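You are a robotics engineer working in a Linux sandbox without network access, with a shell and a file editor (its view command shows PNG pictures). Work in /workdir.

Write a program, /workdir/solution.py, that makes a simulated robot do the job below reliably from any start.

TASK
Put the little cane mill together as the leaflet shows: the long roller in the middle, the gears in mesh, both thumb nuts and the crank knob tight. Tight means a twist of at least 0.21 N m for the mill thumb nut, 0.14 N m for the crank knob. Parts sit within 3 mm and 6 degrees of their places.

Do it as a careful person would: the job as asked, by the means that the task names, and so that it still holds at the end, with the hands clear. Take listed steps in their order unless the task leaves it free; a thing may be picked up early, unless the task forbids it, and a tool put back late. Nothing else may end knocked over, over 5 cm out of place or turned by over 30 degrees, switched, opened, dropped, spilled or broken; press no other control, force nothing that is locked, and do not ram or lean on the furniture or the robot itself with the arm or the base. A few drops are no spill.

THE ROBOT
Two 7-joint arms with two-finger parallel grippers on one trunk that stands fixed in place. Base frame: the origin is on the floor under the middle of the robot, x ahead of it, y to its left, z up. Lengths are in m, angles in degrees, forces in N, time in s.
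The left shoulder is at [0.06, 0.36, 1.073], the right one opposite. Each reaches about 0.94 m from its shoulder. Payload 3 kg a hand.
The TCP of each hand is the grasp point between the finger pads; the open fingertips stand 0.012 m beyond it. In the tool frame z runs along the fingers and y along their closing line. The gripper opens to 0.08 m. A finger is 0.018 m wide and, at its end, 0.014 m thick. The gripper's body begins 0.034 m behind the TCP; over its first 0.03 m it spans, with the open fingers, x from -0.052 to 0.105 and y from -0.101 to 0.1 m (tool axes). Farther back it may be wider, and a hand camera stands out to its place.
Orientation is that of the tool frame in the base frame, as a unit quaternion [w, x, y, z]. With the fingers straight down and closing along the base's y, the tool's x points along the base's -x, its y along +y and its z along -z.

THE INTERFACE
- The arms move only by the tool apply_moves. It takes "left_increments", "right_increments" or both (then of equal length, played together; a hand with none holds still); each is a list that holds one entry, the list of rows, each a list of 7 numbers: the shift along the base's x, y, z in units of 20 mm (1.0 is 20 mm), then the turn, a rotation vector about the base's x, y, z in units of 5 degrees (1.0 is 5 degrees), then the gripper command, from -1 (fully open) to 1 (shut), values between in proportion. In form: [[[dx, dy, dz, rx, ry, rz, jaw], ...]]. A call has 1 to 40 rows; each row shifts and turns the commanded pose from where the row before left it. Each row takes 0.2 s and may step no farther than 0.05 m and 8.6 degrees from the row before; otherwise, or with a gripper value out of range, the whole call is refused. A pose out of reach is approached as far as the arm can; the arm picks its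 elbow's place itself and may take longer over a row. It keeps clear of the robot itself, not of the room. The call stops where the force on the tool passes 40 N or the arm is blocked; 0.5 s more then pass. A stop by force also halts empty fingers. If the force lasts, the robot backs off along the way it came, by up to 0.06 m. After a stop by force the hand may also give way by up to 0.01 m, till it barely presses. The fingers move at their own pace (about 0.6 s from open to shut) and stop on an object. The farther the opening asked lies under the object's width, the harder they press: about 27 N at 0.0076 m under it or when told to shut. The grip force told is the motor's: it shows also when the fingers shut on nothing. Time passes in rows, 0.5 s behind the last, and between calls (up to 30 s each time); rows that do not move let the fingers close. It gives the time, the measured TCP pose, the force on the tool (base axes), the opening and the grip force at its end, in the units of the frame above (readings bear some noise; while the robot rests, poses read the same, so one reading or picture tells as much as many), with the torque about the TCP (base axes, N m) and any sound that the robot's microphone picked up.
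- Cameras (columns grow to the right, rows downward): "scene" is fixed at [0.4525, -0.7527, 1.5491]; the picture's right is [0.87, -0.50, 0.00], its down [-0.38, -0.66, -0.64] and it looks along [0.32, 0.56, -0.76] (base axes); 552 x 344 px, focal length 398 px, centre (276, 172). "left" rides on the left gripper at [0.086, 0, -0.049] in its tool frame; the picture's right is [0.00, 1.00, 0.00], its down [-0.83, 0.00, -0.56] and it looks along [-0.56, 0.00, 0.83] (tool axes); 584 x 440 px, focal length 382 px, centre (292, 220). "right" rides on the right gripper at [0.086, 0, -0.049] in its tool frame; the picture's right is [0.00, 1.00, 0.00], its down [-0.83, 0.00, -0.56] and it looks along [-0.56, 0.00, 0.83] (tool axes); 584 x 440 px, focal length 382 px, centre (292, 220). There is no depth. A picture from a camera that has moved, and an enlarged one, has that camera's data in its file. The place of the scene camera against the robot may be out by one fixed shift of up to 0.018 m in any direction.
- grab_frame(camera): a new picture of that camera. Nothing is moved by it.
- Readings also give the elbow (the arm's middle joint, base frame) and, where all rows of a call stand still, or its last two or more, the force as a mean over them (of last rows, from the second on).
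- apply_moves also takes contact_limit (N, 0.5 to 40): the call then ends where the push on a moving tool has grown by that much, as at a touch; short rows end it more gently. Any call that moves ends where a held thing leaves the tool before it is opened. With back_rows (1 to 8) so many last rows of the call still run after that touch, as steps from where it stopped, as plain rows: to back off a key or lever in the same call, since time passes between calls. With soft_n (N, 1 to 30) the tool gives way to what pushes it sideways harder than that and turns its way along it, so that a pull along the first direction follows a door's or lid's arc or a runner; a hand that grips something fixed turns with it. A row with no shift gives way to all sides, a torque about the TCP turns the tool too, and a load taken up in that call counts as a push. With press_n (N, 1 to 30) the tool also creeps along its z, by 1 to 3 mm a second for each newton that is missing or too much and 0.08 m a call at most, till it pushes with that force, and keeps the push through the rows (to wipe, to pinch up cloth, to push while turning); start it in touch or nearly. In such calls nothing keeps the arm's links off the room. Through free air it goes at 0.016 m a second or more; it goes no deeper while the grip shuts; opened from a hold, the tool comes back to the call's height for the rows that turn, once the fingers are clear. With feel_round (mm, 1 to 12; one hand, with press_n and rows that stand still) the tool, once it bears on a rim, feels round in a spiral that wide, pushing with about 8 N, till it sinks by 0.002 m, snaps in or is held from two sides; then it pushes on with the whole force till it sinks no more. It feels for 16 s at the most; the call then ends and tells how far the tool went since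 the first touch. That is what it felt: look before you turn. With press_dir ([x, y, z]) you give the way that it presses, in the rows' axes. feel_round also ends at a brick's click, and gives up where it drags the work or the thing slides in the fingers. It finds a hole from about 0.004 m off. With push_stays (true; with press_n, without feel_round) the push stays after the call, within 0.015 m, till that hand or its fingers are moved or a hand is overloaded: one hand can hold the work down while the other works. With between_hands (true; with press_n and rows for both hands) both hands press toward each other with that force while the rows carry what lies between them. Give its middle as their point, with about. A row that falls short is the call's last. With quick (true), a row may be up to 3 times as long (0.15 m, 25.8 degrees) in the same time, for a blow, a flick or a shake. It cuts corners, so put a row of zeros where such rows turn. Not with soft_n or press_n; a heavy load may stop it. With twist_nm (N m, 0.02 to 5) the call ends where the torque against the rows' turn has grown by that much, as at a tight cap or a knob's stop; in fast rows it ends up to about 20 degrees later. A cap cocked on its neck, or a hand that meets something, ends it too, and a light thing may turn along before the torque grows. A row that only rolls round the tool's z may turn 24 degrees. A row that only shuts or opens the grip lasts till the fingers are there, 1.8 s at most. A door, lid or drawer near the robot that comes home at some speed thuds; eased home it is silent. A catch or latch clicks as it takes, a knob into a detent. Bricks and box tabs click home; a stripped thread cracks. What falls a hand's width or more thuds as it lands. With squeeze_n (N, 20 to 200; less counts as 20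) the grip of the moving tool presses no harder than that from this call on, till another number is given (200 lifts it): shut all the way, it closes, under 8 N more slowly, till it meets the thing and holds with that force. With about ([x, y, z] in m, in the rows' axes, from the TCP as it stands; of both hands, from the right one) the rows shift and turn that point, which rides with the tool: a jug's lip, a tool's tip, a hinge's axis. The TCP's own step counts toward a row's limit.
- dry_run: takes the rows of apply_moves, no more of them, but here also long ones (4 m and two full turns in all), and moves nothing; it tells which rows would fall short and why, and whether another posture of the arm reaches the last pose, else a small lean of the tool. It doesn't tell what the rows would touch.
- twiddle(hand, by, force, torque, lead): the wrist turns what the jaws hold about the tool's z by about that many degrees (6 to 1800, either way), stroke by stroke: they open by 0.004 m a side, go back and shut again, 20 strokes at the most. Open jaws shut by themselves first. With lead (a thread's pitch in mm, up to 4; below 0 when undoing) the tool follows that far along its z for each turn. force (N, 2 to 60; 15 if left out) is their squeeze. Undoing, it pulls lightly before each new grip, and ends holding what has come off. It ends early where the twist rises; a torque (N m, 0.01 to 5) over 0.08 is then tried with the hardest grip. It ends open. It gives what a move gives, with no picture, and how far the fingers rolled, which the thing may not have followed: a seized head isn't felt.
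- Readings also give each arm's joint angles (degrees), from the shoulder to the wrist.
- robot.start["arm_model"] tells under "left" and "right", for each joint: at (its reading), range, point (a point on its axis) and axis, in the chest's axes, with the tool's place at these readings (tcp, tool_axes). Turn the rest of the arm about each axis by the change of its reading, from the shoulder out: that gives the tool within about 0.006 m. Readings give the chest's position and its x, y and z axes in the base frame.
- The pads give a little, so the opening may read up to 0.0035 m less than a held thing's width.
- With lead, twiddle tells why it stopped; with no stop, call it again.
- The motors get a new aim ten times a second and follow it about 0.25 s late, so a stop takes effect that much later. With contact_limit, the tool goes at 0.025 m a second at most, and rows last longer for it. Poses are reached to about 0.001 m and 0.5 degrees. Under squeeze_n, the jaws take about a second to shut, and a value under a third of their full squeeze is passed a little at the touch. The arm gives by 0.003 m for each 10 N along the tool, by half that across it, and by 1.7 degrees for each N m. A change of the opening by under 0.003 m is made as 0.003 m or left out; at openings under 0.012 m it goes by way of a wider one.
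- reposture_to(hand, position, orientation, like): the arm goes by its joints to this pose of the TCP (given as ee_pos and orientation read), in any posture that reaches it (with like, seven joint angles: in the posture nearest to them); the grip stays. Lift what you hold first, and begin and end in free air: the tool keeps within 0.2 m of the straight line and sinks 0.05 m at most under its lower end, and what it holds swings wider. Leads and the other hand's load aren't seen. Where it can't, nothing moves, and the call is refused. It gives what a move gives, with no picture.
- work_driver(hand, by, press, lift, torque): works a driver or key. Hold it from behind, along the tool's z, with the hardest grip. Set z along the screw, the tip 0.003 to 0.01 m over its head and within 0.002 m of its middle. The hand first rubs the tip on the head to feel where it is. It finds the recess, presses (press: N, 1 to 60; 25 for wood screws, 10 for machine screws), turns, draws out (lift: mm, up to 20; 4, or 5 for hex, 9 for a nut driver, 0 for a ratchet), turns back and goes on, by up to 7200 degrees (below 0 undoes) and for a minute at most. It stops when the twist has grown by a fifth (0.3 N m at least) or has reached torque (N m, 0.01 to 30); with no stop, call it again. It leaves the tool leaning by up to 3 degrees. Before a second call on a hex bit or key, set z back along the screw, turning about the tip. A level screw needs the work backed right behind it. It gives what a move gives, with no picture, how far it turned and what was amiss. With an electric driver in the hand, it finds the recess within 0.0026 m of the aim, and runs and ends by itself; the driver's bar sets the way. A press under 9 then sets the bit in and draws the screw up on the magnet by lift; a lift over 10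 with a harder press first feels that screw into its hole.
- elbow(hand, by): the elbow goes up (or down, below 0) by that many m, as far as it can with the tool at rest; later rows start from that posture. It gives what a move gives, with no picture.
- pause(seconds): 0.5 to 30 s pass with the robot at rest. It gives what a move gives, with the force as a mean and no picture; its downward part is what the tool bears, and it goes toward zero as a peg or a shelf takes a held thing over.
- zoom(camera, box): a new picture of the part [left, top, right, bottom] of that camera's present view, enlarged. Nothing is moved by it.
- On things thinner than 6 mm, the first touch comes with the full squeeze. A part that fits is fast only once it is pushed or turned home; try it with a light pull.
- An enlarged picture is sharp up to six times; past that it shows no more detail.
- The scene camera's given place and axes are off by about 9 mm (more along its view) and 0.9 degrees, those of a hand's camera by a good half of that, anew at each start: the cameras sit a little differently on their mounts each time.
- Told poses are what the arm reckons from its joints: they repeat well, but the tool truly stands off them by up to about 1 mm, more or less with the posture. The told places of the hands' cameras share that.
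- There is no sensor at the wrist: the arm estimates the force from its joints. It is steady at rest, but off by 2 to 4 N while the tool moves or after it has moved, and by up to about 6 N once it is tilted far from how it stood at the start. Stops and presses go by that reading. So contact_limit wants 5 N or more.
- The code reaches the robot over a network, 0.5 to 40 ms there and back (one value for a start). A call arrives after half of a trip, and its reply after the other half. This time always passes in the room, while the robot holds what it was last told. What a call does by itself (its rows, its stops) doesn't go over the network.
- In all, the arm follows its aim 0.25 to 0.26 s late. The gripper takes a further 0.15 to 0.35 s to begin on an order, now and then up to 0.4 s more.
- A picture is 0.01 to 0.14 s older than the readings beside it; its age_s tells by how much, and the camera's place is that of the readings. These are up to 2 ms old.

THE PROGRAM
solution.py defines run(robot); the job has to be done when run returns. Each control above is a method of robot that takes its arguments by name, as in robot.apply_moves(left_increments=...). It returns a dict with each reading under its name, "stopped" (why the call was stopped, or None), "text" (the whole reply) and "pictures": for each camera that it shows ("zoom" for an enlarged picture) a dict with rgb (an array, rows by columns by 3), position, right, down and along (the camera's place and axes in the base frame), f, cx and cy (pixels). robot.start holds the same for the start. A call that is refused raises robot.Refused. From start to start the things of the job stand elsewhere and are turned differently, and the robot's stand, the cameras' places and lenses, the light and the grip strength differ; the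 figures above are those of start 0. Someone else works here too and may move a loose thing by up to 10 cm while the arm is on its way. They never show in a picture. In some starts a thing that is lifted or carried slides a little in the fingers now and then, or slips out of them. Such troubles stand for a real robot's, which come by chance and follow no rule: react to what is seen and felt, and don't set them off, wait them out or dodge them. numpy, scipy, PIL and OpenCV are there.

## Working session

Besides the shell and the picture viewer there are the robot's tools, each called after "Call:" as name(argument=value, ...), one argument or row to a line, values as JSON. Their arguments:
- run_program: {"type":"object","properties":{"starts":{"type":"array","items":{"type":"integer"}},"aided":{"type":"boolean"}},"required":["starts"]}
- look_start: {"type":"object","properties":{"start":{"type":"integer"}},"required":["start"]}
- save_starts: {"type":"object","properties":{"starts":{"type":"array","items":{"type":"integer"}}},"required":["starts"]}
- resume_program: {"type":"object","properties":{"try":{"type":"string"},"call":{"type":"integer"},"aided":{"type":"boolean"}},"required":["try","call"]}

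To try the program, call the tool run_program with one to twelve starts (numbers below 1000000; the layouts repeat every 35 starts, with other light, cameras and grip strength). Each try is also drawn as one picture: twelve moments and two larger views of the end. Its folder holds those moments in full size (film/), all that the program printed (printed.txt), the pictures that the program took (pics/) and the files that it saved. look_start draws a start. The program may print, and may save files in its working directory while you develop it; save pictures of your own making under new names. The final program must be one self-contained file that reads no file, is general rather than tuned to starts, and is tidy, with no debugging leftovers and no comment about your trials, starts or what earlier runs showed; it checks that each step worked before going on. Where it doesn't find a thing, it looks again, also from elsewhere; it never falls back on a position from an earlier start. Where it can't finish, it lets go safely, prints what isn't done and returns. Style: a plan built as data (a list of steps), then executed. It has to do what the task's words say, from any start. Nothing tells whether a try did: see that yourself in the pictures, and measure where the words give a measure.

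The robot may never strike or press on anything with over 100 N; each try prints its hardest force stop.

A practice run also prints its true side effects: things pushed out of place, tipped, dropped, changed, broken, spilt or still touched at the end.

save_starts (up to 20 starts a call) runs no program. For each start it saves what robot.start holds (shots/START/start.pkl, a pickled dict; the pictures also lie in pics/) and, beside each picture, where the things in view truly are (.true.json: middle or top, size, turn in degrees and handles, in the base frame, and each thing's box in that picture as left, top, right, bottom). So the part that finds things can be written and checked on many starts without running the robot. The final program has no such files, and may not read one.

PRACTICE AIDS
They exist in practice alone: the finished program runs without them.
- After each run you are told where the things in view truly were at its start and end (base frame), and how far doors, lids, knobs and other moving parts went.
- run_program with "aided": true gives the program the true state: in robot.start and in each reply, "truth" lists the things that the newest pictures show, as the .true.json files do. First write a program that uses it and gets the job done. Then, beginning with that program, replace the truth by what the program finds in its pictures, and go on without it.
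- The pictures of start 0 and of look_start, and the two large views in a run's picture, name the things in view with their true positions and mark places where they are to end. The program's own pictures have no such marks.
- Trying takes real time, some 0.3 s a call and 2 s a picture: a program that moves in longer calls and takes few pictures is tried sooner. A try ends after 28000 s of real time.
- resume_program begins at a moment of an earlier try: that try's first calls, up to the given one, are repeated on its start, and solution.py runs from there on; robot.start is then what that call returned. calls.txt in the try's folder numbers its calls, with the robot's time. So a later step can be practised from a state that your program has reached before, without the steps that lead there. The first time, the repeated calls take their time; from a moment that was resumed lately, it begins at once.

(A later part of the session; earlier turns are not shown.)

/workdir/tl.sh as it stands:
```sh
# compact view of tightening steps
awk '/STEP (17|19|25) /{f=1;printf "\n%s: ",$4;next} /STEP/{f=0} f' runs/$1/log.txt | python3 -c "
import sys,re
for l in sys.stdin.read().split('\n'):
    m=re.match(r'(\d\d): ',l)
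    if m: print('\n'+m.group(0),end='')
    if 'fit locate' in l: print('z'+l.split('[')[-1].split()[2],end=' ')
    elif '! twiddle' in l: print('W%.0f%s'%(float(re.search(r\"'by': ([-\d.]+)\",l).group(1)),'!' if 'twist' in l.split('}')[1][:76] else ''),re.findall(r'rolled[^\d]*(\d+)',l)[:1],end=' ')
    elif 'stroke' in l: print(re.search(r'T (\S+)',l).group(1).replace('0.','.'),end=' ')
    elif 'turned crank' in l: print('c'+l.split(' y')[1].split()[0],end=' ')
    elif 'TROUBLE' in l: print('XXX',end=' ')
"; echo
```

```bash
cd /workdir && cat src/a_head.py src/d_hand.py
```

```text
"""Assembles the little cane mill as its leaflet shows.

Every part is found with a hand camera by fitting its edges, is measured again in the
fingers, and is set down relative to the mill as the same camera sees it.
Part dimensions are in mm; everything else is in m, degrees and N.
"""
import itertools
from dataclasses import dataclass, field

import cv2
import numpy as np
from scipy.optimize import least_squares
from scipy.spatial import cKDTree
from scipy.spatial.transform import Rotation

MM = 0.001
UP = np.array([0.0, 0.0, 1.0])


class Trouble(Exception):
    """A step did not work out."""


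# ---------------------------------------------------------------- poses

def turn(axis, degrees):
    """Rotation matrix about 'x', 'y' or 'z'."""
    return Rotation.from_euler(axis, degrees, degrees=True).as_matrix()


def frame(position=(0, 0, 0), rotation=np.eye(3)):
    pose = np.eye(4)
    pose[:3, :3], pose[:3, 3] = rotation, position
    return pose


def flat(x, y, z, yaw=0.0):
    return frame((x, y, z), turn('z', yaw))


def shifted(pose, shift):
    return frame(pose[:3, 3] + shift, pose[:3, :3])


def inverse(pose):
    return frame(-pose[:3, :3].T @ pose[:3, 3], pose[:3, :3].T)


def apply(pose, points):
    return np.asarray(points) @ pose[:3, :3].T + pose[:3, 3]


def yaw_of(pose):
    return float(np.degrees(np.arctan2(pose[1, 0], pose[0, 0])))


def upright(pose):
    return flat(*pose[:3, 3], yaw_of(pose))


def lean_of(pose):
    """Angle between a part's axis and the vertical."""
    return float(np.degrees(np.arccos(np.clip(pose[2, 2], -1, 1))))


def heading(degrees):
    return np.array([np.cos(np.radians(degrees)), np.sin(np.radians(degrees)), 0.0])


def wrap(angle, period=360.0):
    return (angle + period / 2) % period - period / 2


def unit(vectors):
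    return vectors / np.maximum(np.linalg.norm(vectors, axis=-1, keepdims=True), 1e-12)


def first(row):
    return row[0]


def apart(a, b):
    """Horizontal distance of two poses."""
    return float(np.linalg.norm(a[:2, 3] - b[:2, 3]))


# ---------------------------------------------------------------- the hands

FINGERS_DOWN = np.diag([-1.0, 1.0, -1.0])
WIDEST = 0.08
HAND_BOXES = np.array([
    ((-24, -102, -100), (24, 102, -34)), ((70, -16, -85), (109, 16, -45)), ((20, -8, -100), (80, 8, -66)),
    ((-53, -17, -90), (-20, 17, -42)), ((-45, -45, -210), (45, 45, -98))]) * MM
WRIST_REACH = 0.703
WRIST_MIDDLE = -45  # the middle of the last joint's range
THREAD = 0.139  # how high on the long roller the fingertips end when it has slid down to its thread


def tool_axes(yaw, tilt=0.0):
    """Fingers down; at yaw 0 the camera is on the robot's side, and tilt swings the tips away from it."""
    return turn('z', yaw) @ turn('y', -tilt) @ FINGERS_DOWN


def finger_boxes(width):
    half = width / 2 / MM
    one = [((-9, half, -6), (9, half + 14, 12)), ((-10.5, half, -34), (10.5, half + 26, -6))]
    other = [((low[0], -high[1], low[2]), (high[0], -low[1], high[2])) for low, high in one]
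    return np.array(one + other) * MM


def corners(boxes):
    return np.array([corner for box in boxes for corner in itertools.product(*box.T)])


def clearance(tool, width, points):
    """The least distance from the hand at this pose to the points; without a width, its fingers don't count."""
    local = apply(inverse(tool), points)
    local = local[np.abs(local).max(1) < 0.25][:, None]
    boxes = HAND_BOXES if width is None else np.vstack([HAND_BOXES, finger_boxes(width)])
    outside = np.maximum(boxes[:, 0] - local, local - boxes[:, 1])
    distance = np.linalg.norm(np.maximum(outside, 0), axis=2) + np.minimum(outside.max(2), 0)
    return float(distance.min(initial=0.1))


class Slip(Trouble):
    """A part has left the fingers."""

    def __init__(self, thing):
        super().__init__(f'the {thing.shape.name} slipped out of the fingers')
        self.place = thing.middle


class Hand:
    """One arm with its gripper and its camera."""

    def __init__(self, robot, name):
        self.robot, self.name = robot, name
        self.side = 1 if name == 'left' else -1
        self.shoulder = np.array(robot.start['chest position']) + robot.start['arm_model'][name]['point'][0]
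        self.strength = 20.0
        self.read(robot.start)
        self.aim, self.opening = self.pose, WIDEST
        self.mount = np.eye(4)
        self.lens = inverse(self.pose) @ View(robot.start['pictures'][name]).told
        self.sensor = View(robot.start['pictures'][name])
        self.held, self.held_width = None, 0.0

    def read(self, reply):
        w, *xyz = reply[self.name + '_orientation']
        self.pose = frame(reply[self.name + '_ee_pos'], Rotation.from_quat([*xyz, w]).as_matrix())
        self.force = np.array(reply[self.name + '_ft_force'])
        self.torque = np.array(reply[self.name + '_ft_torque'])
        self.width = reply[self.name + '_width']
        self.joints = reply[self.name + '_joint angles']
        self.strength = max(self.strength, reply[self.name + '_finger_force'])

    @property
    def position(self):
        return self.pose[:3, 3]

    @property
    def load(self):
        """The held part where it is now."""
        return Thing(self.held.shape, self.pose @ self.held.pose)

    @property
    def blockers(self):
        return [Thing(Shape('fingers', [ring(1, 0)], boxes=finger_boxes(self.width) / MM), self.pose)]

    @property
    def slid(self):
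        """The held part as low as it may come to hang: fingers that lose the long roller's square catch its thread."""
        if self.held.shape is not LONG_ROLLER or self.held_width > 0.015:
            return self.held
        tips = apply(inverse(self.held.pose), 0.012 * UP)
        return Thing(LONG_ROLLER, self.held.pose @ frame((tips[2] - THREAD) * UP))

    @property
    def bulk(self):
        """Points all over the hand and its load, in the tool's frame."""
        own = Shape('hand', [ring(1, 0)], boxes=np.vstack([HAND_BOXES[:-1], finger_boxes(self.width)]) / MM).hull
        return np.vstack([own, self.held.hull, self.slid.hull]) if self.held else own

    def stretch(self, tool):
        """How far the wrist would be from the shoulder."""
        axis = tool[:3, 2]
        span = tool[:3, 3] - 0.207 * axis - self.shoulder
        along = span @ axis
        return float(np.hypot(along, np.linalg.norm(span - along * axis) - 0.088))

    def swing_and_yaw(self, tool):
        """An orientation as a lean and then a yaw, the yaw counted within the last joint's range."""
        axis = np.cross(-UP, tool[:3, 2])
        swing = unit(axis) * np.arctan2(np.linalg.norm(axis), -tool[2, 2])
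        yaw = yaw_of(Rotation.from_rotvec(-swing).as_matrix() @ tool[:3, :3] @ FINGERS_DOWN)
        middle = self.middle_yaw(tool)
        return turn('z', -yaw) @ swing, middle + wrap(yaw - middle)

    def middle_yaw(self, tool):
        span = tool[:3, 3] - 0.207 * tool[:3, 2] - self.shoulder
        return float(np.degrees(np.arctan2(span[1], span[0]))) + WRIST_MIDDLE * self.side

    def strain(self, tool):
        """0 for an easy pose, 1 or more for one beyond the arm's reach or the wrist's range."""
        twist = abs(self.swing_and_yaw(tool)[1] - self.middle_yaw(tool))
        return max(0.0, 1 + (self.stretch(tool) - WRIST_REACH) / 0.04, 1 + (twist - 158) / 48)

    def stations(self, start, end, pace, spin):
        """Poses from start to end, a row apart, eased at both ends if the way is long."""
        (swing0, yaw0), (swing1, yaw1) = self.swing_and_yaw(start), self.swing_and_yaw(end)
        shift = end[:3, 3] - start[:3, 3]
        angle = np.hypot(np.degrees(np.linalg.norm(swing1 - swing0)), yaw1 - yaw0)
        rows = max(1, int(np.ceil(max(np.linalg.norm(shift) / pace, angle / spin))))
        weights = np.ones(rows) if rows < 2 or pace < 0.01 else np.r_[0.5, np.ones(rows - 1), 0.5]
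        return [frame(start[:3, 3] + s * shift, turn('z', yaw0 + s * (yaw1 - yaw0))
                      @ Rotation.from_rotvec(swing0 + s * (swing1 - swing0)).as_matrix() @ FINGERS_DOWN)
                for s in np.cumsum(weights) / weights.sum()]

    def rows(self, poses):
        """The increments that lead through these poses, as an argument for the robot."""
        rows = [[*((b[:3, 3] - a[:3, 3]) / 0.02),
                 *(Rotation.from_matrix(b[:3, :3] @ a[:3, :3].T).as_rotvec(degrees=True) / 5),
                 1 - 2 * self.opening / WIDEST] for a, b in zip([self.aim, *poses], poses)]
        return {self.name + '_increments': [np.array(rows).tolist()]}

    def can_reach(self, *waypoints):
        """Asks the robot whether the arm would get through these poses."""
        poses = [self.aim]
        for waypoint in waypoints:
            poses += self.stations(poses[-1], waypoint, 0.3, 45)
        return 'fall short' not in self.robot.dry_run(**self.rows(poses[1:]))['text']

    def play(self, poses, **options):
        """Sends the hand through these poses, one a row. Returns why it stopped, or None."""
        for begin in range(0, len(poses), 40):
            way = poses[begin:begin + 40]
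            reply = self.robot.apply_moves(**self.rows(way), **options)
            self.aim = way[-1]
            self.take_note(reply)
            if reply['stopped']:
                return reply['stopped']
        return None

    def is_at(self, pose):
        off = inverse(pose) @ self.pose
        return np.linalg.norm(off[:3, 3]) < 0.015 and Rotation.from_matrix(off[:3, :3]).magnitude() < 0.06

    def take_note(self, reply):
        self.read(reply)
        if reply['stopped'] or not self.is_at(self.aim):
            self.aim = self.pose
        if not self.held:
            return
        if self.held.shape is LONG_ROLLER and 0.004 < self.width < 0.007 < self.held_width:
            self.held, self.held_width = self.slid, self.width
            raise Trouble('the long roller has slid down in the fingers')
        if 'left the tool' in (reply['stopped'] or '') or self.width < max(self.held_width - 0.006, 0.002):
            lost, self.held = self.load, None
            raise Slip(lost)

    def go(self, *waypoints, pace=0.04, spin=8.0, **options):
        poses = [self.aim]
        for waypoint in waypoints:
            if not np.allclose(poses[-1], waypoint, atol=1e-5):
                poses += self.stations(poses[-1], waypoint, pace, spin)
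        return self.play(poses[1:], **options)

    def move(self, *waypoints, **options):
        """A move through free air, which has to arrive."""
        if self.go(*waypoints, **options) or not self.is_at(waypoints[-1]):
            raise Trouble(f'the {self.name} hand did not get where it was sent')

    def home_in(self, *waypoints, **options):
        """A move that also takes out what the arm sags or lags at its end."""
        self.move(*waypoints, **options)
        goal = waypoints[-1]
        for _ in range(2):
            if np.linalg.norm((goal[:3, 3] - self.position) * [1, 1, 0.5]) > 0.3 * MM:
                self.aim = self.pose
                self.play([goal])

    def unwind(self, goal):
        """Goes to the goal by the joints, into the posture in which the arm began."""
        *xyz, w = Rotation.from_matrix(goal[:3, :3]).as_quat().tolist()
        reply = self.robot.reposture_to(hand=self.name, position=goal[:3, 3].tolist(), orientation=[w, *xyz],
                                        like=list(self.robot.start[self.name + '_joint angles']))
        self.aim = goal
        self.take_note(reply)

    def rise(self, height, **options):
        self.move(shifted(self.aim, height * UP), **options)

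    def roll_to(self, yaw, spin=22, **options):
        """Turns the upright hand about its own axis, in the long rows that a pure roll may take."""
        angle = yaw - self.swing_and_yaw(self.aim)[1]
        shares = np.linspace(0, 1, 2 + int(abs(angle) / spin))[1:]
        return self.play([self.aim @ flat(0, 0, 0, -share * angle) for share in shares], **options)

    def twiddle(self, degrees, pitch):
        """Spins what is between the fingers down its thread, with a light grip. Returns whether it met a stop."""
        reply = self.robot.twiddle(hand=self.name, by=float(degrees), lead=pitch, force=4, torque=0.07)
        self.read(reply)
        self.aim, self.opening = self.pose, self.width
        self.roll_to(self.swing_and_yaw(self.aim)[1] - 0.5 * self.side * (self.joints[-1] - WRIST_MIDDLE))
        return 'twist' in (reply['stopped'] or '')

    def jaws(self, opening):
        self.opening = float(np.clip(opening, 0, WIDEST))
        self.play([self.aim])

    def closes_on(self, width):
        """Shuts the fingers. Returns whether they met something of this width."""
        self.jaws(0)
        return -0.0045 < self.width - width < 0.0015

    def hold(self, thing):
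        """Takes note of the part on which the fingers have shut."""
        self.held, self.held_width = Thing(thing.shape, inverse(self.pose) @ thing.pose), self.width

    def feel_round(self):
        """Presses the load down and feels in a spiral for the way in."""
        self.play([self.aim] * 3, press_n=10, press_dir=[0, 0, -1], feel_round=3)
        self.aim = self.pose

    def let_go(self, opening):
        """Takes the strain off the arm, so that it doesn't spring, and opens the fingers."""
        self.held = None
        if np.linalg.norm(self.position - self.aim[:3, 3]) > 0.5 * MM:
            self.play([self.pose])
        self.jaws(opening)

    def camera_at(self, tool):
        self.sensor.pose = tool @ self.lens @ self.mount
        return self.sensor

    def look(self, points=None, margin=0.004, most=5.0):
        """A picture, enlarged round the points if there are any."""
        box = None
        if points is not None:
            pixels, size = self.camera_at(self.pose).project(points), self.sensor.size
            border = margin * self.sensor.scale(points)
            low, high = np.clip(pixels.min(0) - border, 0, size), np.clip(pixels.max(0) + border, 0, size)
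            half = size / 2 * max(((high - low) / size).max(), 1 / most)
            middle = np.clip((low + high) / 2, half, size - half)
            box = [int(round(v)) for v in (*(middle - half), *(middle + half))] if half[0] < 0.46 * size[0] else None
        reply = self.robot.zoom(camera=self.name, box=box) if box else self.robot.grab_frame(camera=self.name)
        picture = dict(next(iter(reply['pictures'].values())), position=(self.pose @ self.lens)[:3, 3])
        return View(picture, self.mount, self.blockers)

    def facing(self, point, yaw, tilt, distance):
        """The tool pose that puts the point in the middle of the picture at that distance."""
        axes = tool_axes(yaw, tilt)
        return frame(point - axes @ apply(self.lens, distance * UP), axes)
```

```bash
cd /workdir && for s in 37 39 43 44 45 46 47 48 49 50 51 52; do echo -n "-- $s"; sh tl.sh 059_start$s | cut -c1-260; done; ls runs/059_start37 | grep -v '^[os][0-9]'; cat runs/059_start37/printed.txt | head
```

```text
-- 37
17: z855.9 W900 ['671'] z853.8 W900 ['540'] z852.7 W900 ['537'] z850.2 W400! ['368'] z848.8 .18 .12 .05 .05 .26 .22 .23 .18 .17 .12 .10 -.10 .24 .22 .17 .11 .08 .02 .29 .14 .13 .19 .10 -.01 
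19: z856.7 W900 ['900'] z853.6 W900 ['821'] z851.1 W603! ['414'] z849.5 .06 .22 .19 .19 .11 .13 .04 .37 .24 .19 .17 .13 .18 .08 .29 .19 .18 .11 .04 .04 .26 .17 .17 .04 
25: z893.2 W900 ['900'] z889.7 W900 ['900'] z887.7 W615 ['615'] z886.4 W400! ['323'] c47.1 z886.4 .06 .09 c126.3 z886.3 .15 .22 .31 .30 .22 .16 .21 .20 .41 .38 .22 .18 
-- 39
17: z856.8 W900 ['900'] z853.7 W900 ['539'] z851.8 W819 ['479'] z850.4 W400! ['201'] z849.4 .08 .27 .19 .14 .25 .24 .22 .12 .09 .02 .26 .23 .26 .07 .02 .03 .01 .29 .16 .22 .11 -.01 .00 .20 
19: z856.8 W900 ['650'] z854.7 W900 ['650'] z852.1 W891 ['348'] z851.5 W718! ['497'] z849.2 .16 .32 .09 .19 .17 .08 .01 .24 .32 .18 .20 .09 .11 .13 .33 .23 .20 .15 -.02 .00 .30 .26 .15 .17 
25: z893.1 W900 ['900'] z890.4 W900 ['900'] z887.9 W692 ['692'] z886.5 W400! ['233'] c-77.8 z886.7 .04 .08 c129.6 z886.7 .07 .05 .19 .33 .30 .24 .20 .10 .27 .36 .27 .25 
-- 43
17: z857.1 W900 ['397'] z855.6 W900! ['85'] z855.3 W900 ['400'] z853.7 W900 ['900'] z850.8 W530! ['368'] z849.5 .17 .21 .30 .22 .39 .26 .29 .20 .07 -.01 .35 .31 .35 .21 .10 .02 .21 .37 
19: z856.8 W900 ['570'] z855.1 W900 ['900'] z851.9 W840! ['641'] z849.4 .21 .22 .30 .41 .32 .18 .11 .08 .02 .31 .40 .19 
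25: z893.2 W900 ['668'] z891.7 W900 ['570'] z889.9 W900 ['900'] z887.5 W524 ['511'] z886.8 W400! ['78'] c14.7 z886.9 .13 .03 c122.9 z886.8 .14 .22 .40 .43 .30 .24 .14 .21 .37 .53 .39 .22 
-- 44
17: z857.1 W900 ['791'] z854.0 W900 ['356'] z852.9 W900 ['419'] z851.4 W677 ['324'] z849.9 W400! ['277'] z849.3 .17 .24 .24 .39 .35 .56 .62 .49 .59 .25 .07 .35 
19: z856.9 W900 ['521'] z855.2 W900 ['821'] z852.3 W900 ['280'] z851.2 W631 ['337'] z850.2 W400! ['188'] z849.4 .09 .37 .15 .08 .10 .38 .40 .51 .40 .29 .17 .21 
25: z893.1 W900 ['640'] z891.3 W900 ['900'] z889.3 W900 ['900'] z886.6 W400! ['285'] c-51.4 z886.6 .14 -.05 c123.6 z886.4 .16 .20 .38 .69 .68 .49 .52 .27 .29 .33 .44 .51 
-- 45
17: z856.6 W900 ['841'] z853.8 W900 ['720'] z851.1 W610! ['586'] z849.1 .18 .31 .31 .28 .22 .19 .06 .38 .36 .25 .27 .16 
19: z856.7 W900 ['900'] z853.4 W900 ['554'] z852.0 W861 ['356'] z850.4 W413! ['343'] z849.4 .18 .26 .22 .19 .01 .27 .34 .38 .35 .19 .17 -.05 .36 .44 .38 .23 .18 .08 
25: z892.7 W900 ['900'] z890.1 W900 ['602'] z888.7 W900 ['900'] z886.5 W400! ['360'] c45.5 z885.9 .09 .08 c123.1 z886.2 .22 .38 .43 .47 .43 .27 .14 .31 .39 .42 .41 .22 
-- 46
17: z857.3 W900 ['660'] z855.1 W900 ['900'] z852.3 W900! ['612'] z849.9 .10 .19 .20 .21 .34 .31 .23 .29 .13 .14 .01 .31 .27 .21 .20 .12 .00 .25 .44 .29 .20 .18 .07 .13 
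19: z857.1 W900 ['622'] z855.1 W900 ['900'] z852.0 W854! ['625'] z849.6 .17 .15 .29 .30 .42 .28 .21 .23 .00 .04 .27 .42 
25: z893.1 W900 ['900'] z891.0 W900 ['380'] z889.7 W900 ['900'] z887.5 W546 ['546'] z886.9 W400! ['3'] c-46.3 z887.3 .08 .03 c122.9 z886.9 .21 .26 .50 .38 .40 .18 .18 .30 .49 .46 .36 .27 
-- 47
17: z857.2 W900 ['491'] z855.2 W900 ['900'] z852.1 W883 ['299'] z851.4 W684 ['429'] z849.6 W400! ['21'] z849.3 .23 .34 .44 .72 .56 .50 .35 .14 .07 .36 .62 .52 
19: z857.1 W900 ['330'] z856.0 W900 ['449'] z854.4 W900 ['392'] z853.4 W900 ['690'] z850.9 W551! ['301'] z849.8 .19 .15 .28 .44 .50 .41 .59 .51 .43 .33 .14 .06 
25: z893.3 W900 ['900'] z890.9 W900 ['662'] z889.2 W900 ['900'] z887.1 W400! ['257'] c-5.8 z887.4 .09 .10 c123.1 z886.5 .19 .33 .47 .61 .64 .44 .23 .40 .51 .67 .69 .40 
-- 48
17: z857.6 W900 ['446'] z856.3 W900 ['900'] z853.1 W900 ['510'] z851.2 W639! ['298'] z849.9 .14 .23 .24 .09 .08 .42 .50 .55 .35 .43 .18 -.04 
19: z857.8 W900 ['670'] z855.3 W900 ['622'] z853.1 W900! ['858'] z850.1 .31 .23 .25 .26 .17 -.04 .28 .60 .27 .42 .21 .08 
25: z894.2 W900 ['871'] z891.3 W900 ['900'] z889.2 W900 ['680'] z887.2 W449! ['339'] c-16.6 z887.2 .11 .18 c124.7 z887.7 .27 .45 .50 .50 .28 .32 .23 .46 .52 .40 .45 .30 
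-- 49
17: z857.3 W900 ['578'] z855.4 W900 ['458'] z853.9 W900 ['459'] z852.4 W900 ['428'] z850.8 W529! ['248'] z849.9 .17 .19 .39 .30 .30 .20 .14 .01 .28 .38 .29 .18 
19: z857.4 W900! ['347'] z856.3 W900 ['900'] z853.1 W900 ['428'] z851.5 W726! ['469'] z849.7 .17 .20 .28 .37 .27 .22 .19 .07 .09 .35 .28 .17 .15 .03 -.10 .38 .34 .26 
25: z893.4 W900 ['781'] z891.5 W900 ['781'] z888.9 W900 ['801'] z886.7 W400! ['364'] c-64.0 z887.4 .06 .02 c123.4 z886.9 .17 .28 .38 .43 .28 .25 .16 .24 .34 .39 .35 .30 
-- 50
17: z856.6 W900 ['790'] z853.8 W900 ['419'] z852.5 W900 ['660'] z850.1 W400! ['303'] z849.0 .19 .36 .31 .20 .11 .01 -.04 .28 .33 .18 .13 .09 .01 .39 .35 .06 .11 .10 
19: z856.7 W900 ['711'] z854.0 W900 ['663'] z851.9 W831 ['469'] z850.2 W400! ['292'] z849.2 .23 .30 .27 .21 .12 .05 .04 .33 .24 .19 .18 .04 -.06 .32 .21 .22 .20 .03 
25: z893.1 W900 ['831'] z890.6 W900 ['469'] z889.0 W900 ['410'] z888.1 W751 ['588'] z886.5 W400 ['400'] z886.2 c-20.7 z886.1 .09 .07 c162.3 z885.9 .18 .06 c124.1 z886.2 .16 .31 .31 .31 .32 .13 .16 .19 .34 .26 .23 .22 
-- 51
17: z858.1 W900 ['711'] z855.7 W900 ['831'] z852.9 W900 ['352'] z851.3 W654! ['243'] z850.7 .10 .28 .21 .20 .11 .07 .43 .31 .23 .16 .07 -.03 .18 .50 .27 .12 .23 .16 
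19: z858.2 W900 ['780'] z855.2 W900 ['597'] z853.0 W900 ['597'] z851.2 W635! ['166'] z850.5 .21 .40 .41 .24 .24 .15 .05 .23 .30 .36 .25 .17 .11 .23 .41 .33 .12 .16 
25: z894.3 W900 ['900'] z891.8 W900 ['900'] z889.5 W900 ['479'] z887.9 W667 ['410'] z887.8 c-20.3 z887.8 .08 .08 c171.9 z887.5 .09 .08 c121.8 z887.2 .23 .30 .41 .45 .35 .07 .02 .20 .41 .27 .20 .22 
-- 52
17: z856.6 W900 ['900'] z853.4 W900 ['900'] z850.3 W400! ['352'] z849.0 .22 .34 .49 .45 .39 .30 .27 .21 .03 .41 .41 .30 
19: z856.9 W900 ['348'] z855.6 W900 ['900'] z852.4 W900 ['469'] z850.9 W561 ['347'] z849.7 W400! ['91'] z849.0 .07 .19 .29 .33 .37 .40 .47 .30 .33 .23 .08 .25 .53 .42 .35 .22 .20 .03 
25: z893.1 W900 ['831'] z890.6 W900 ['411'] z889.8 W900 ['900'] z887.1 W411 ['409'] z886.6 W400! ['129'] c-28.6 z886.7 .07 .04 c122.7 z886.1 .26 .39 .60 .60 .44 .43 .25 .39 .52 .44 .47 .32 
calls.txt
film
film.png
fits.pkl
log.txt
pics
printed.txt
solution.py
start.pkl
```

```bash
cd /workdir && cat src/h_steps.py
```

```text
# ---------------------------------------------------------------- the kinds of step

OFFSET_YAWS, SQUARE_YAWS = tuple(range(15, 360, 30)), (0, 90, 180, 270)


@dataclass
class Fit:
    """One part goes to its seat, x along the row and level over the table (mm).

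    entry is the height over the seat at which it first meets the mill, onto the shape that it meets,
    mark the radius and the level of what it meets on that, and yaws the turns at which it may sit.
    """
    hand: str
    shape: Shape
    x: float
    level: float
    entry: float
    onto: Shape
    mark: tuple
    yaws: tuple = tuple(range(0, 360, 15))

    @property
    def name(self):
        return f'fit the {self.shape.name} at {self.x:+} mm, {self.level} mm up'

    def seat(self, bench, yaw=0):
        return bench.base @ flat(self.x * MM, 0, self.level * MM, yaw)

    def choices(self, bench):
        return self.yaws

    def hover(self, seat):
        return shifted(seat, (self.entry * MM + HOVER) * UP)

    def marked(self, bench):
        return apply(bench.base, ring(self.mark[0], self.mark[1] + 0.5, self.x)[:, :3])

    def receiver(self, bench):
        """The fitted part that this one goes onto; None for the base."""
        return None if self.onto is BASE else bench.fitted_at([self.onto], 0 if self.onto is PLATE else self.x)

    def is_seated(self, bench, thing):
        off = inverse(self.seat(bench)) @ thing.pose
        return np.abs(off[:3, 3]).max() < 0.0035 and lean_of(off) < 9

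    def note_seated(self, bench, pose):
        bench.fitted.append(Thing(self.shape, flat(self.x * MM, 0, self.level * MM, yaw_of(inverse(bench.base) @ pose))))

    def own(self, bench):
        """The part that this step has fitted, or None."""
        return next((part for part in bench.fitted if part.shape is self.shape
                     and np.abs(part.pose[:3, 3] / MM - (self.x, 0, self.level)).max() < 12), None)

    def review(self, bench):
        """Strikes the part off the mill if it stood free in the base and is now seen there from no side."""
        hand, part = bench.hands[self.hand], self.own(bench)
        if part and self.shape is not SPACER and part is bench.fitted_at([BUSH, *ROLLERS], self.x):
            thing = bench.placed(part)
            for yaw in (0, 60, -60):
                bench.face(hand, thing.middle, 0.28, yaw)
                seen, share = settle_freely(hand.look(thing.hull), thing, bench.rest_of_mill(part), 0.6)
                if share > CONVINCING and separation(seen, thing) < 0.008:
                    return
            bench.fitted.remove(part)
            bench.last_seen = thing.middle

    def gather(self, bench):
        """Finds the parts of this shape that have gone astray and sets them right, unless one sits in the seat."""
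        hand, searching = bench.hands[self.hand], True
        for _ in range(6):
            if searching and bench.misses(self.shape):
                hints = [shifted(self.seat(bench, yaw), share * self.entry * MM * UP)
                         for yaw in self.choices(bench)[:3 if self.shape.period else 1] for share in (0, 0.5, 1)]
                thing = search(bench, self.shape, hints)
                if thing and self.is_seated(bench, thing):
                    return self.note_seated(bench, thing.pose)
                searching = thing is not None
                bench.loose += [thing] if thing else []
            astray = [thing for thing in bench.known(self.shape) if not is_handy(bench, hand, thing)]
            if not any(set_right(bench, thing) for thing in astray):
                break
        if not bench.known(self.shape):
            raise Lost(f'no {self.shape.name} is to be found')
        for thing in astray:
            if thing in bench.loose and (is_on_mill(bench, thing) or astray == bench.known(self.shape)):
                bench.forget(thing)
                raise Lost(f'the {self.shape.name} lies where no hand can set it right')

    def choose(self, bench, hand):
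        """The part to take, the tool's pose on it and the yaw at which to seat it."""
        grip, mill = GRIPS[self.shape], bench.mill
        width = grip.width * MM + 2 * GAP
        there = nearby(bench.obstacles(), self.seat(bench))
        things = [thing for thing in bench.known(self.shape) if is_handy(bench, hand, thing)]

        def cost_of_seating(tool, yaw):
            seat = self.seat(bench, yaw)
            cost = awkwardness(hand, seat @ tool, width - GAP, there) + bench.whim()
            if cost < 10:
                camera = hand.camera_at(self.hover(seat) @ tool)
                for weight, points in ((6, Thing(self.shape, self.hover(seat)).top), (2, self.marked(bench))):
                    cost += weight * (1 - camera.unhidden(points, mill).mean())
            return cost

        options = []
        for tool in grip.poses():
            seating, yaw = min((cost_of_seating(tool, yaw), yaw) for yaw in self.choices(bench))
            for thing in things:
                here = nearby(bench.obstacles(but=thing), thing.pose)
                options += [(seating + awkwardness(hand, pose @ tool, width, here) + 6 * (1 + tool[2, 2]) + bench.whim(),
                             thing, pose, tool, yaw) for pose in turns(thing.pose, self.shape.period)]
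        if not options:
            raise Trouble(f'no {self.shape.name} is to be had')
        _, thing, thing.pose, tool, yaw = min(options, key=first)
        return thing, tool, yaw

    def sight(self, bench, hand, yaw):
        """Measures the mill from where the hand will bring the part. Returns the seat."""
        spot = np.array([self.x, 0, self.mark[1]])
        if bench.refit(hand.look(), (4, 4, 3, 0, 0, 1), spot) < 0.6 * CONVINCING:
            raise Trouble('the mill is not where it was')
        return self.sight_closely(bench, hand, yaw) if self.mark[0] < STUD else self.seat(bench, yaw)

    def sight_closely(self, bench, hand, yaw):
        part, mark = self.receiver(bench), self.marked(bench)
        view = hand.look(mark, margin=0.012)
        motion, share = fit(view, [bench.placed(part) if part else bench.mill[0]], view.facing(mark.mean(0)),
                            (1, 1, 0.1, 0, 0, 0), (2, 2, 0, 0, 0, 0), bench.rest_of_mill(part), grain=0.3)
        return motion @ self.seat(bench, yaw) if share > 0.8 * CONVINCING else self.seat(bench, yaw)

    def insert(self, bench, hand, seat):
        return feed(hand, seat, self.entry * MM)

    def check(self, bench, hand, seat):
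        thing = Thing(self.shape, seat)
        view, top = hand.look(thing.hull), self.shape.height * UP
        seen, share = settle(view, thing, (2, 2, 2, 1, 1, 3), (2, 2, 3, 0, 0, 0), bench.mill)
        if share < CONVINCING:
            seen, share = settle_freely(view, seen, bench.mill, 0.6)
        if share < CONVINCING or lean_of(seen.pose) > 9 or np.abs(apply(seen.pose, top) - apply(seat, top)).max() > 0.0035:
            raise Trouble(f'the {self.shape.name} is not seen in its seat')

    def __call__(self, bench):
        hand, width = bench.hands[self.hand], GRIPS[self.shape].width * MM
        if not self.own(bench):
            self.gather(bench)
        if self.own(bench):
            return
        thing, tool, yaw = self.choose(bench, hand)
        hand.jaws(width + 2 * GAP)
        bench.travel(hand, self.hover(self.seat(bench, yaw)) @ tool)
        seat = self.sight(bench, hand, yaw)
        take(bench, hand, thing, tool, width)
        for _ in range(3):
            bench.travel(hand, self.hover(seat) @ inverse(hand.held.pose))
            if not gauge(hand, bench.mill):
                raise Trouble(f'the {self.shape.name} does not sit well in the fingers')
            hand.home_in(self.hover(seat) @ inverse(hand.held.pose), pace=0.005, spin=3)
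            if self.insert(bench, hand, seat):
                break
        else:
            raise Trouble(f'the {self.shape.name} does not go in')
        seat = flat(*seat[:3, 3], yaw_of(hand.load.pose))
        release(bench, hand)
        self.check(bench, hand, seat)
        self.note_seated(bench, seat)


@dataclass
class FitOnSquare(Fit):
    """The part goes onto a roller's square as that stands."""

    def choices(self, bench):
        return yaw_of(self.receiver(bench).pose) + np.array(SQUARE_YAWS)

    def sight_closely(self, bench, hand, yaw):
        part, seat = self.receiver(bench), self.seat(bench, yaw)
        roller = bench.placed(part)
        view = hand.look(roller.hull[roller.hull[:, 2] > seat[2, 3] - 0.005])
        seen, share = settle_turned(view, roller, (1, 1, 0.5, 0, 0, 10), bench.rest_of_mill(part), 15)
        if share < CONVINCING:
            raise Trouble("the roller's square is not to be seen")
        bench.correct(part, seen)
        return flat(*seen.pose[:2, 3], seat[2, 3], yaw_of(seat) + wrap(yaw_of(seen.pose) - yaw_of(seat), 90))


@dataclass
class FitInMesh(FitOnSquare):
    """The gears go on in the order of x. Each is turned into mesh with the last one, and then drawn back
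    as far as the roller's play goes, to leave room for the next."""

    def partners(self, bench):
        return [part for part in bench.fitted if part.shape is GEAR][-1:]

    def sight_closely(self, bench, hand, yaw):
        for part in self.partners(bench):
            gear = bench.placed(part)
            seen, share = settle(hand.look(gear.hull), gear, (1, 1, 0.5, 0, 0, 5), (1.5, 1.5, 0, 0, 0, 15),
                                 bench.rest_of_mill(part), 0.4)
            if share > CONVINCING:
                bench.correct(part, seen)
        return super().sight_closely(bench, hand, yaw)

    def miss(self, bench, seat):
        """By how much a gear in this seat has to be turned to give the teeth most room."""
        other = bench.placed(self.partners(bench)[0]).pose
        bearing = np.degrees(np.arctan2(*(seat - other)[1::-1, 3]))
        return wrap(2 * bearing + 15 - yaw_of(other) - yaw_of(seat), 30)

    def mesh(self, bench, hand, seat):
        """Lowers the gear that is started on its square, turned and drawn aside in several ways till it goes down."""
        if not feed(hand, seat, self.entry * MM, GEAR.height - 0.001):
            return False
        miss, entry = self.miss(bench, seat), GEAR.height + 0.001
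        for away, extra in ((1, 0), (0, 0), (1.6, 0), (0.7, 3), (0.7, -3), (1.4, 5), (1.4, -5)):
            aside = shifted(seat, away * MM * bench.base[:3, 0])
            beyond, wanted = (aside @ flat(0, 0, entry, yaw) @ inverse(hand.held.pose)
                              for yaw in (miss + extra + np.clip(miss, -5, 5), miss + extra))
            hand.go(frame((*hand.aim[:2, 3], wanted[2, 3]), hand.aim[:3, :3]), beyond, wanted, pace=0.004, spin=3)
            if abs(lower(hand, seat, entry)) < 0.0045:
                return True
        raise Trouble('the gear does not go into mesh')

    def insert(self, bench, hand, seat):
        if not (self.mesh(bench, hand, seat) if self.partners(bench) else super().insert(bench, hand, seat)):
            return False
        if self.x < PITCH:
            hand.go(shifted(hand.pose, np.array([0, 0, 0.3 * MM]) - 1.5 * MM * bench.base[:3, 0]), pace=0.001)
        bench.correct(self.receiver(bench), hand.load)
        return True


@dataclass
class Tighten:
    """The part that rests on its thread is screwed down to its level (mm) with that pitch, and tightened (N m)."""
    hand: str
    shape: Shape
    x: float
    level: float
    pitch: float
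    twist: float
    lift = 3.5

    @property
    def name(self):
        return f'tighten the {self.shape.name} at {self.x:+} mm'

    @property
    def opening(self):
        return GRIPS[self.shape].width * MM + 0.008

    def grip_point(self, place, level):
        return np.array([*place[:2], TABLE + level + (GRIPS[self.shape].tips + 12) * MM])

    def locate(self, bench, hand, yaw):
        """Looks at the part from just above. Returns where it is to be gripped once it is down, and how far that is."""
        part = bench.fitted_at([self.shape], self.x)
        thing = bench.placed(part)
        hand.jaws(self.opening)
        bench.travel(hand, frame(self.grip_point(thing.pose[:3, 3], part.pose[2, 3] + 0.03), tool_axes(yaw)), margin=0.008)
        seen, share = settle(hand.look(thing.hull), thing, (1.5, 1.5, 3, 0, 0, 0), (4, 4, 9, 0, 0, 0), grain=0.4)
        if share < CONVINCING:
            raise Trouble(f'the {self.shape.name} is not on its thread')
        part.pose[2, 3] = max(seen.pose[2, 3] - TABLE, self.level * MM)
        return self.grip_point(seen.pose[:3, 3], self.level * MM), seen.pose[2, 3] - TABLE - self.level * MM

    def free_yaw(self, bench, hand):
        """The yaw about which the hand has most room to turn at the part."""
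        spot = self.grip_point(apply(bench.base, [self.x * MM, 0, 0]), self.level * MM)
        obstacles = nearby(bench.obstacles(), frame(spot))
        obstacles = obstacles[obstacles[:, 2] > spot[2] + 0.01]
        middle = hand.middle_yaw(frame(spot, FINGERS_DOWN))
        return max(middle + np.arange(-90, 91, 10), key=lambda yaw: -abs(yaw - middle) * 1e-5 + min(
            clearance(frame(spot, tool_axes(yaw + extra)), None, obstacles) for extra in range(-30, 31, 10)))

    def run_down(self, bench, hand):
        """Spins the part with a light grip till it sinks no more, held high so that the hand clears its neighbours."""
        before = np.inf
        for _ in range(9):
            spot, height = self.locate(bench, hand, self.free_yaw(bench, hand))
            if height < 0.002 and before - height < 0.0005:
                return
            hand.home_in(frame(spot + (max(height, 0) + self.lift * MM) * UP, hand.aim[:3, :3]), pace=0.008)
            stopped = hand.twiddle(np.clip((height / MM + 1) / self.pitch * 360, 400, 900), self.pitch)
            hand.rise(0.02)
            if stopped and height < 0.004:
                return
            before = height
        raise Trouble(f'the {self.shape.name} does not run down its thread')

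    def stroke(self, hand, spot, start, end, spin):
        """Grips the part hard at one yaw, turns it to the other and lets go. Returns the twist that it bore there."""
        if hand.roll_to(start):
            raise Trouble(f'the hand met something beside the {self.shape.name}')
        hand.home_in(frame(spot, tool_axes(start)), pace=0.008)
        hand.jaws(0)
        if hand.width < self.opening - 0.014:
            raise Trouble(f'the fingers did not close on the {self.shape.name}')
        hand.roll_to(end, spin)
        loaded = hand.torque[2]
        hand.jaws(self.opening)
        return loaded - hand.torque[2]

    def pull_tight(self, hand, spot, yaw):
        """Strokes so short that the pads' give bounds the twist, six to a rib of the knurling.

        The twist peaks once a rib and one reading may be well off, so the best two in a row count, as a mean over
        the ribs. Returns False if the part still runs free.
        """
        twists = []
        for rib in range(5):
            for end in yaw + np.arange(8, -22, -5):
                length = 4 + 48 * self.twist * min(1.0, 25 / hand.strength) ** 0.5
                twists.append(self.stroke(hand, spot, end + length, end, spin=2))
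            if np.mean(twists[-6:]) < 0.04:
                return False
            around = np.reshape(twists, (-1, 6))[-3:].mean(0)
            peak = (around + np.roll(around, 1)).max() / 2
            if rib and peak > self.twist * (1.6, 1.3, 1.0, 0.85)[rib - 1]:
                return True
        raise Trouble(f'the {self.shape.name} does not get tight')

    def tighten(self, bench, hand):
        yaw = self.free_yaw(bench, hand)
        tight = self.pull_tight(hand, self.locate(bench, hand, yaw)[0], yaw)
        hand.rise(0.05)
        return tight

    def __call__(self, bench):
        hand = bench.hands[self.hand]
        for _ in range(4):
            self.run_down(bench, hand)
            if self.tighten(bench, hand):
                return
        raise Trouble(f'the {self.shape.name} does not come to bear')


@dataclass
class TightenOnCrank(Tighten):
    """The crank would turn along, so it is brought round to that heading, where the other hand stands in its way."""
    heading: float = 120
    lift = 1

    def see_crank(self, bench, hand):
        part = bench.fitted_at([CRANK], 0)
        crank = bench.placed(part)
        view = bench.view_of(hand, crank.pose[:3, 3], 0.3)
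        seen, share = settle_turned(view, crank, (2, 2, 1, 0, 0, 4), bench.rest_of_mill(part), 8)
        if share < 0.8 * CONVINCING:
            raise Trouble('the crank is not to be seen')
        bench.correct(part, seen)
        return seen.pose

    def bring_round(self, bench, hand):
        """Turns the crank by its knob till it points near the heading. Returns its pose."""
        for _ in range(12):
            crank = self.see_crank(bench, hand)
            ahead = (yaw_of(crank) - self.heading + 25) % 360 - 25
            if ahead < 25:
                return crank
            yaw = self.free_yaw(bench, hand)
            spot, _ = self.locate(bench, hand, yaw)
            for _ in range(2):
                self.stroke(hand, spot, yaw + ahead / 4, yaw - ahead / 4, spin=8)
            hand.rise(0.05)
        raise Trouble('the crank does not come round')

    def tighten(self, bench, hand):
        helper = bench.other(hand)
        crank = self.bring_round(bench, hand)
        spot, _ = self.locate(bench, hand, yaw_of(crank))
        stop = frame(apply(crank, np.array([74, 0, 45]) * MM), tool_axes(yaw_of(crank) - 180, 55))
        before = stop @ frame(-0.09 * UP)
        helper.jaws(0.036)
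        helper.move(before)
        if helper.go(stop, pace=0.005, contact_limit=8):
            raise Trouble("the fingers met the crank's handle")
        tight = self.pull_tight(hand, spot, hand.swing_and_yaw(hand.aim)[1])
        helper.jaws(0.05)
        helper.move(before, pace=0.015)
        hand.rise(0.05)
        return tight
```

```bash
cd /workdir && cat src/p_plan.py src/g_handling.py
```

```text
# ---------------------------------------------------------------- the plan

@dataclass
class Chore:
    """A step that is one action on the whole bench."""
    name: str
    action: object

    def __call__(self, bench):
        self.action(bench)


def get_to_know(name):
    def action(bench):
        hand = bench.hands[name]
        bench.find_tray(hand)
        bench.calibrate(hand)
        bench.survey(hand)
    return action


OUTER, STUDS = (-PITCH, PITCH), (-STUD, STUD)
PLAN = [
    Chore('look over the left tray', get_to_know('left')),
    Chore('look over the right tray', get_to_know('right')),
    Chore('draw the base within reach', draw_base_near),
    Chore('look for what has fallen over', find_the_fallen),
    *[Fit('left', BUSH, x, 20, 10, BASE, (11, 30)) for x in HOLES],
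    *[Fit('left', SHORT_ROLLER, x, 22, 16, BUSH, (10, 38), OFFSET_YAWS) for x in OUTER],
    Fit('left', LONG_ROLLER, 0, 22, 16, BUSH, (10, 38), SQUARE_YAWS),
    *[Fit('right', SPACER, x, 18, 120, BASE, (3, 138)) for x in STUDS],
    Fit('right', PLATE, 0, 110, 61, BASE, (STUD, 138), (0, 180)),
    *[Fit('left', BUSH, x, 110, 36, PLATE, (11, 120)) for x in OUTER],
    Fit('left', BUSH, 0, 110, 61, PLATE, (11, 120)),
    *[step for x in STUDS for step in (Fit('right', NUT, x, 128, 10, BASE, (3, 138)),
                                       Tighten('right', NUT, x, 120, pitch=1.25, twist=0.21))],
    FitInMesh('left', GEAR, -PITCH, 128, 18, SHORT_ROLLER, (5, 145)),
    FitInMesh('left', GEAR, 0, 128, 43, LONG_ROLLER, (5, 157)),
    FitInMesh('left', GEAR, PITCH, 128, 18, SHORT_ROLLER, (5, 145)),
    FitOnSquare('right', CRANK, 0, 142, 29, LONG_ROLLER, (5, 157)),
    Fit('right', KNOB, 0, 162, 8, LONG_ROLLER, (2, 170)),
    TightenOnCrank('right', KNOB, 0, 157, pitch=1.0, twist=0.14),
]
ATTEMPTS, LOSSES = 7, 3  # how often a step is tried, and how often with a part that is lost


# ---------------------------------------------------------------- carrying it out

def free_hands(bench):
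    """Backs both hands off from whatever they were at, and sets down what they hold."""
    for hand in bench.hands.values():
        if not hand.held:
            hand.let_go(hand.width + 2 * GAP)
        hand.go(shifted(hand.aim, max(0.0, min(0.06, 1.0 - hand.position[2])) * UP), pace=0.01)
    for hand in bench.hands.values():
        if hand.held:
            (put_away if bench.setbacks < ATTEMPTS - 1 else lay_down)(bench, hand)


def mend(bench, steps):
    """Until the plate holds them, parts can be knocked out of the base: finds which were, and fits them again."""
    fits = [step for step in steps if isinstance(step, Fit)]
    if not any(part.shape is PLATE for part in bench.fitted):
        for step in reversed(fits):
            step.review(bench)
        undone = [step for step in fits if not step.own(bench)]
        if len(undone) > 1:
            for step in reversed(undone):
                step.gather(bench)
            for step in undone:
                step(bench)


def carry_out(bench, step):
    """Tries the step till it works, with the bench put in order after each setback. Returns whether it did."""
    losses = 0
    for bench.setbacks in range(ATTEMPTS):
        try:
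            if bench.setbacks:
                free_hands(bench)
            if bench.setbacks and bench.base is not None and step in PLAN:
                bench.find_base(bench.hands['right'])
                mend(bench, PLAN[:PLAN.index(step) + 1])
            step(bench)
            return True
        except (Trouble, ValueError, bench.robot.Refused) as trouble:
            print(f'{step.name}: {trouble}')
            if isinstance(trouble, Slip):
                bench.last_seen = trouble.place
            losses += isinstance(trouble, Lost)
            if losses == LOSSES:
                break
    return False


def withdraw(bench):
    free_hands(bench)
    for hand in bench.hands.values():
        bench.park(hand)


def run(robot):
    bench = Bench(robot)
    to_do = list(PLAN)
    while to_do and carry_out(bench, to_do[0]):
        to_do.pop(0)
    last = Chore('take the hands clear', withdraw)
    if not carry_out(bench, last):
        to_do.append(last)
    print('Not done: ' + '; '.join(step.name for step in to_do) if to_do else 'The mill is put together.')
# ---------------------------------------------------------------- taking and placing

@dataclass
class Grip:
    """How a part is held: its width there, how high over its foot the fingertips end (mm),
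    the hand's yaws and tilts to choose from, and how far along the part the hand sits (mm)."""
    width: float
    tips: float
    yaws: tuple = (0,)
    tilts: tuple = (0, 10, 20, 30)
    along: float = 0

    def poses(self):
        """The tool's poses in the part's frame."""
        for yaw, tilt in itertools.product(self.yaws, self.tilts):
            height = self.tips + 12 * np.cos(np.radians(tilt)) + 9 * abs(np.sin(np.radians(tilt)))
            yield frame(np.array([self.along, 0, height]) * MM, tool_axes(yaw, tilt))


GRIPS = {
    BUSH: Grip(26, 11.5), SHORT_ROLLER: Grip(9.8, 107, tilts=(0, 12, 18, 24, 30)),
    LONG_ROLLER: Grip(9.8, 110, tilts=(0, 12, 18, 24, 30)), SPACER: Grip(20, 80),
    PLATE: Grip(40, 2.5, tilts=(0,), along=32), NUT: Grip(30, 3, tilts=(0,)),
    GEAR: Grip(47.3, 4, yaws=(15, 45, 75), tilts=(0, 10)), CRANK: Grip(24, 3, yaws=(0, -10, 10), tilts=(0, 10, 20)),
    KNOB: Grip(28, 7.5, tilts=(0,))}
GAP = 0.006  # between each open finger and the part
HOVER = 0.01  # between a carried part and what it goes onto


def turns(pose, period):
    """The poses in which a part with this period looks the same."""
    return [pose @ flat(0, 0, 0, yaw) for yaw in np.arange(0, 360, period or 15)]


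def awkwardness(hand, tool, width, obstacles):
    """How little the hand would like to come down to this pose: 0 is easy, from 10 on it can't be done."""
    strain = max(hand.strain(tool), hand.strain(shifted(tool, 0.1 * UP)) - 0.1)
    if strain > 0.95:
        return 20 + strain
    room = min(clearance(shifted(tool, height * UP), width, obstacles) for height in (0, 0.025, 0.06))
    twist = abs(hand.swing_and_yaw(tool)[1] - hand.middle_yaw(tool) + WRIST_MIDDLE * hand.side)
    return strain ** 2 + twist / 300 + 3 * max(0.0, 1 - room / 0.008) ** 2 + (10 if room < 0.0005 else 0)


def nearby(points, pose, radius=0.17):
    return points[np.linalg.norm(points[:, :2] - pose[:2, 3], axis=1) < radius]


def swivelled(tool, swivel):
    return frame(tool[:3, 3], turn('z', swivel) @ tool[:3, :3])


def opening_for(width, swivel):
    angle = np.radians(abs(swivel))
    return min(WIDEST, (width + 0.03 * np.sin(angle)) / np.cos(angle) + 2 * GAP)


def take(bench, hand, thing, tool, width, swivel=0):
    """Picks the part up with the tool at this pose in the part's frame, where it is that wide.

    With a swivel the hand comes down turned by so many degrees, and the closing fingers turn the part to suit.
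    """
    shape = thing.shape
    hand.jaws(opening_for(width, swivel))
    hover = shifted(swivelled(thing.pose @ tool, swivel), 0.04 * UP)
    bench.travel(hand, shifted(hover, max(0.0, thing.hull[:, 2].max() + 0.02 - hover[2, 3]) * UP))
    bench.forget(thing)
    view, others = hand.look(thing.hull), bench.mill + bench.loose
    seen, share = settle_alike(view, thing, (3, 3, 1.5, 0, 0, 4), (5, 5, 2, 0, 0, 6 if shape.period else 0), others)
    if share < 0.85:
        tipped, tipped_share = settle_freely(view, seen, others, 0.6)
        if tipped_share > max(share + 0.1, 0.7) and separation(seen, tipped) < 0.008:
            seen, share = tipped, tipped_share
    if share < CONVINCING:
        raise Trouble(f'the {shape.name} is no longer where it was')
    goal = swivelled(seen.pose @ tool, swivel)
    hand.home_in(shifted(goal, 0.022 * UP))
    if hand.go(goal, pace=0.005, contact_limit=9) and hand.position[2] > goal[2, 3] + 0.002:
        raise Trouble(f'the fingers met something beside the {shape.name}')
    if not hand.closes_on(width):
        raise Trouble(f'the fingers did not close on the {shape.name}')
    hand.hold(Thing(shape, hand.pose @ inverse(tool)) if swivel else seen)
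    hand.rise(0.03, pace=0.008)


def gauge(hand, others):
    """Measures how the part sits in the fingers. Returns whether the picture showed that."""
    load = hand.load
    sideways = unit(np.cross(hand.pose[:3, 1], load.pose[:3, 2]))
    pivot = frame(hand.position, np.column_stack([sideways, np.cross(load.pose[:3, 2], sideways), load.pose[:3, 2]]))
    view = hand.look(load.hull)
    fits = [fit(view, [load], pivot, (2, 1, 2, 0.5, 2, 2), span, others) for span in ((1.5, 1, 1.5, 0, 2, 0), (8, 0, 8, 0, 15, 0))]
    motion, share = fits[int(fits[1][1] > fits[0][1] + 0.05)]
    if share > CONVINCING:
        hand.held = Thing(load.shape, inverse(hand.pose) @ motion @ load.pose)
    return share > CONVINCING


def lower(hand, seat, entry, until=-0.006):
    """Lowers the load from just over the entry till it bears. Returns how much it stays short of its seat."""
    goal = seat @ inverse(hand.held.pose)
    for limit in (9, 13):
        poses = [hand.aim]
        for height, pace in ((entry - 0.004, 0.002), (0.004, 0.004), (-0.006, 0.0015)):
            height = max(height, until)
            if goal[2, 3] + height < poses[-1][2, 3] - 1e-4:
                poses += hand.stations(poses[-1], frame((*hand.aim[:2, 3], goal[2, 3] + height), hand.aim[:3, :3]), pace, 8)
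        hand.play(poses[1:], contact_limit=limit)
        short = hand.position[2] - goal[2, 3]
        if not max(until, 0) + 0.003 < short < entry - 0.004:
            break
    return short


def feed(hand, seat, entry, until=-0.006):
    """Lowers the load. Where it stops on a rim, it is tried a little nearer to the camera and farther from it,
    which pictures tell least well, and then felt in. Returns whether it came down far enough."""
    enough = until + 0.003 if until > 0 else np.clip(0.35 * entry, 0.003, 0.0055)
    nearer = unit(hand.aim[:3, 0] * [1, 1, 0])
    short = lower(hand, seat, entry, until)
    for nudge in (1.2, -2.3, 1.1):
        if short >= enough:
            raised = shifted(hand.aim, 0.004 * UP)
            hand.go(raised, shifted(raised, nudge * MM * nearer), pace=0.004)
            short = lower(hand, seat, entry, until)
    for _ in range(3):
        if short >= enough:
            height = hand.position[2]
            hand.feel_round()
            if hand.position[2] > height - 0.001:
                return False
            short = lower(hand, seat, entry, until)
    return -0.0045 < short < enough


def release(bench, hand):
    bench.last_seen = hand.load.middle
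    hand.let_go(hand.width + 1.5 * GAP)
    hand.rise(0.045, pace=0.015)
```

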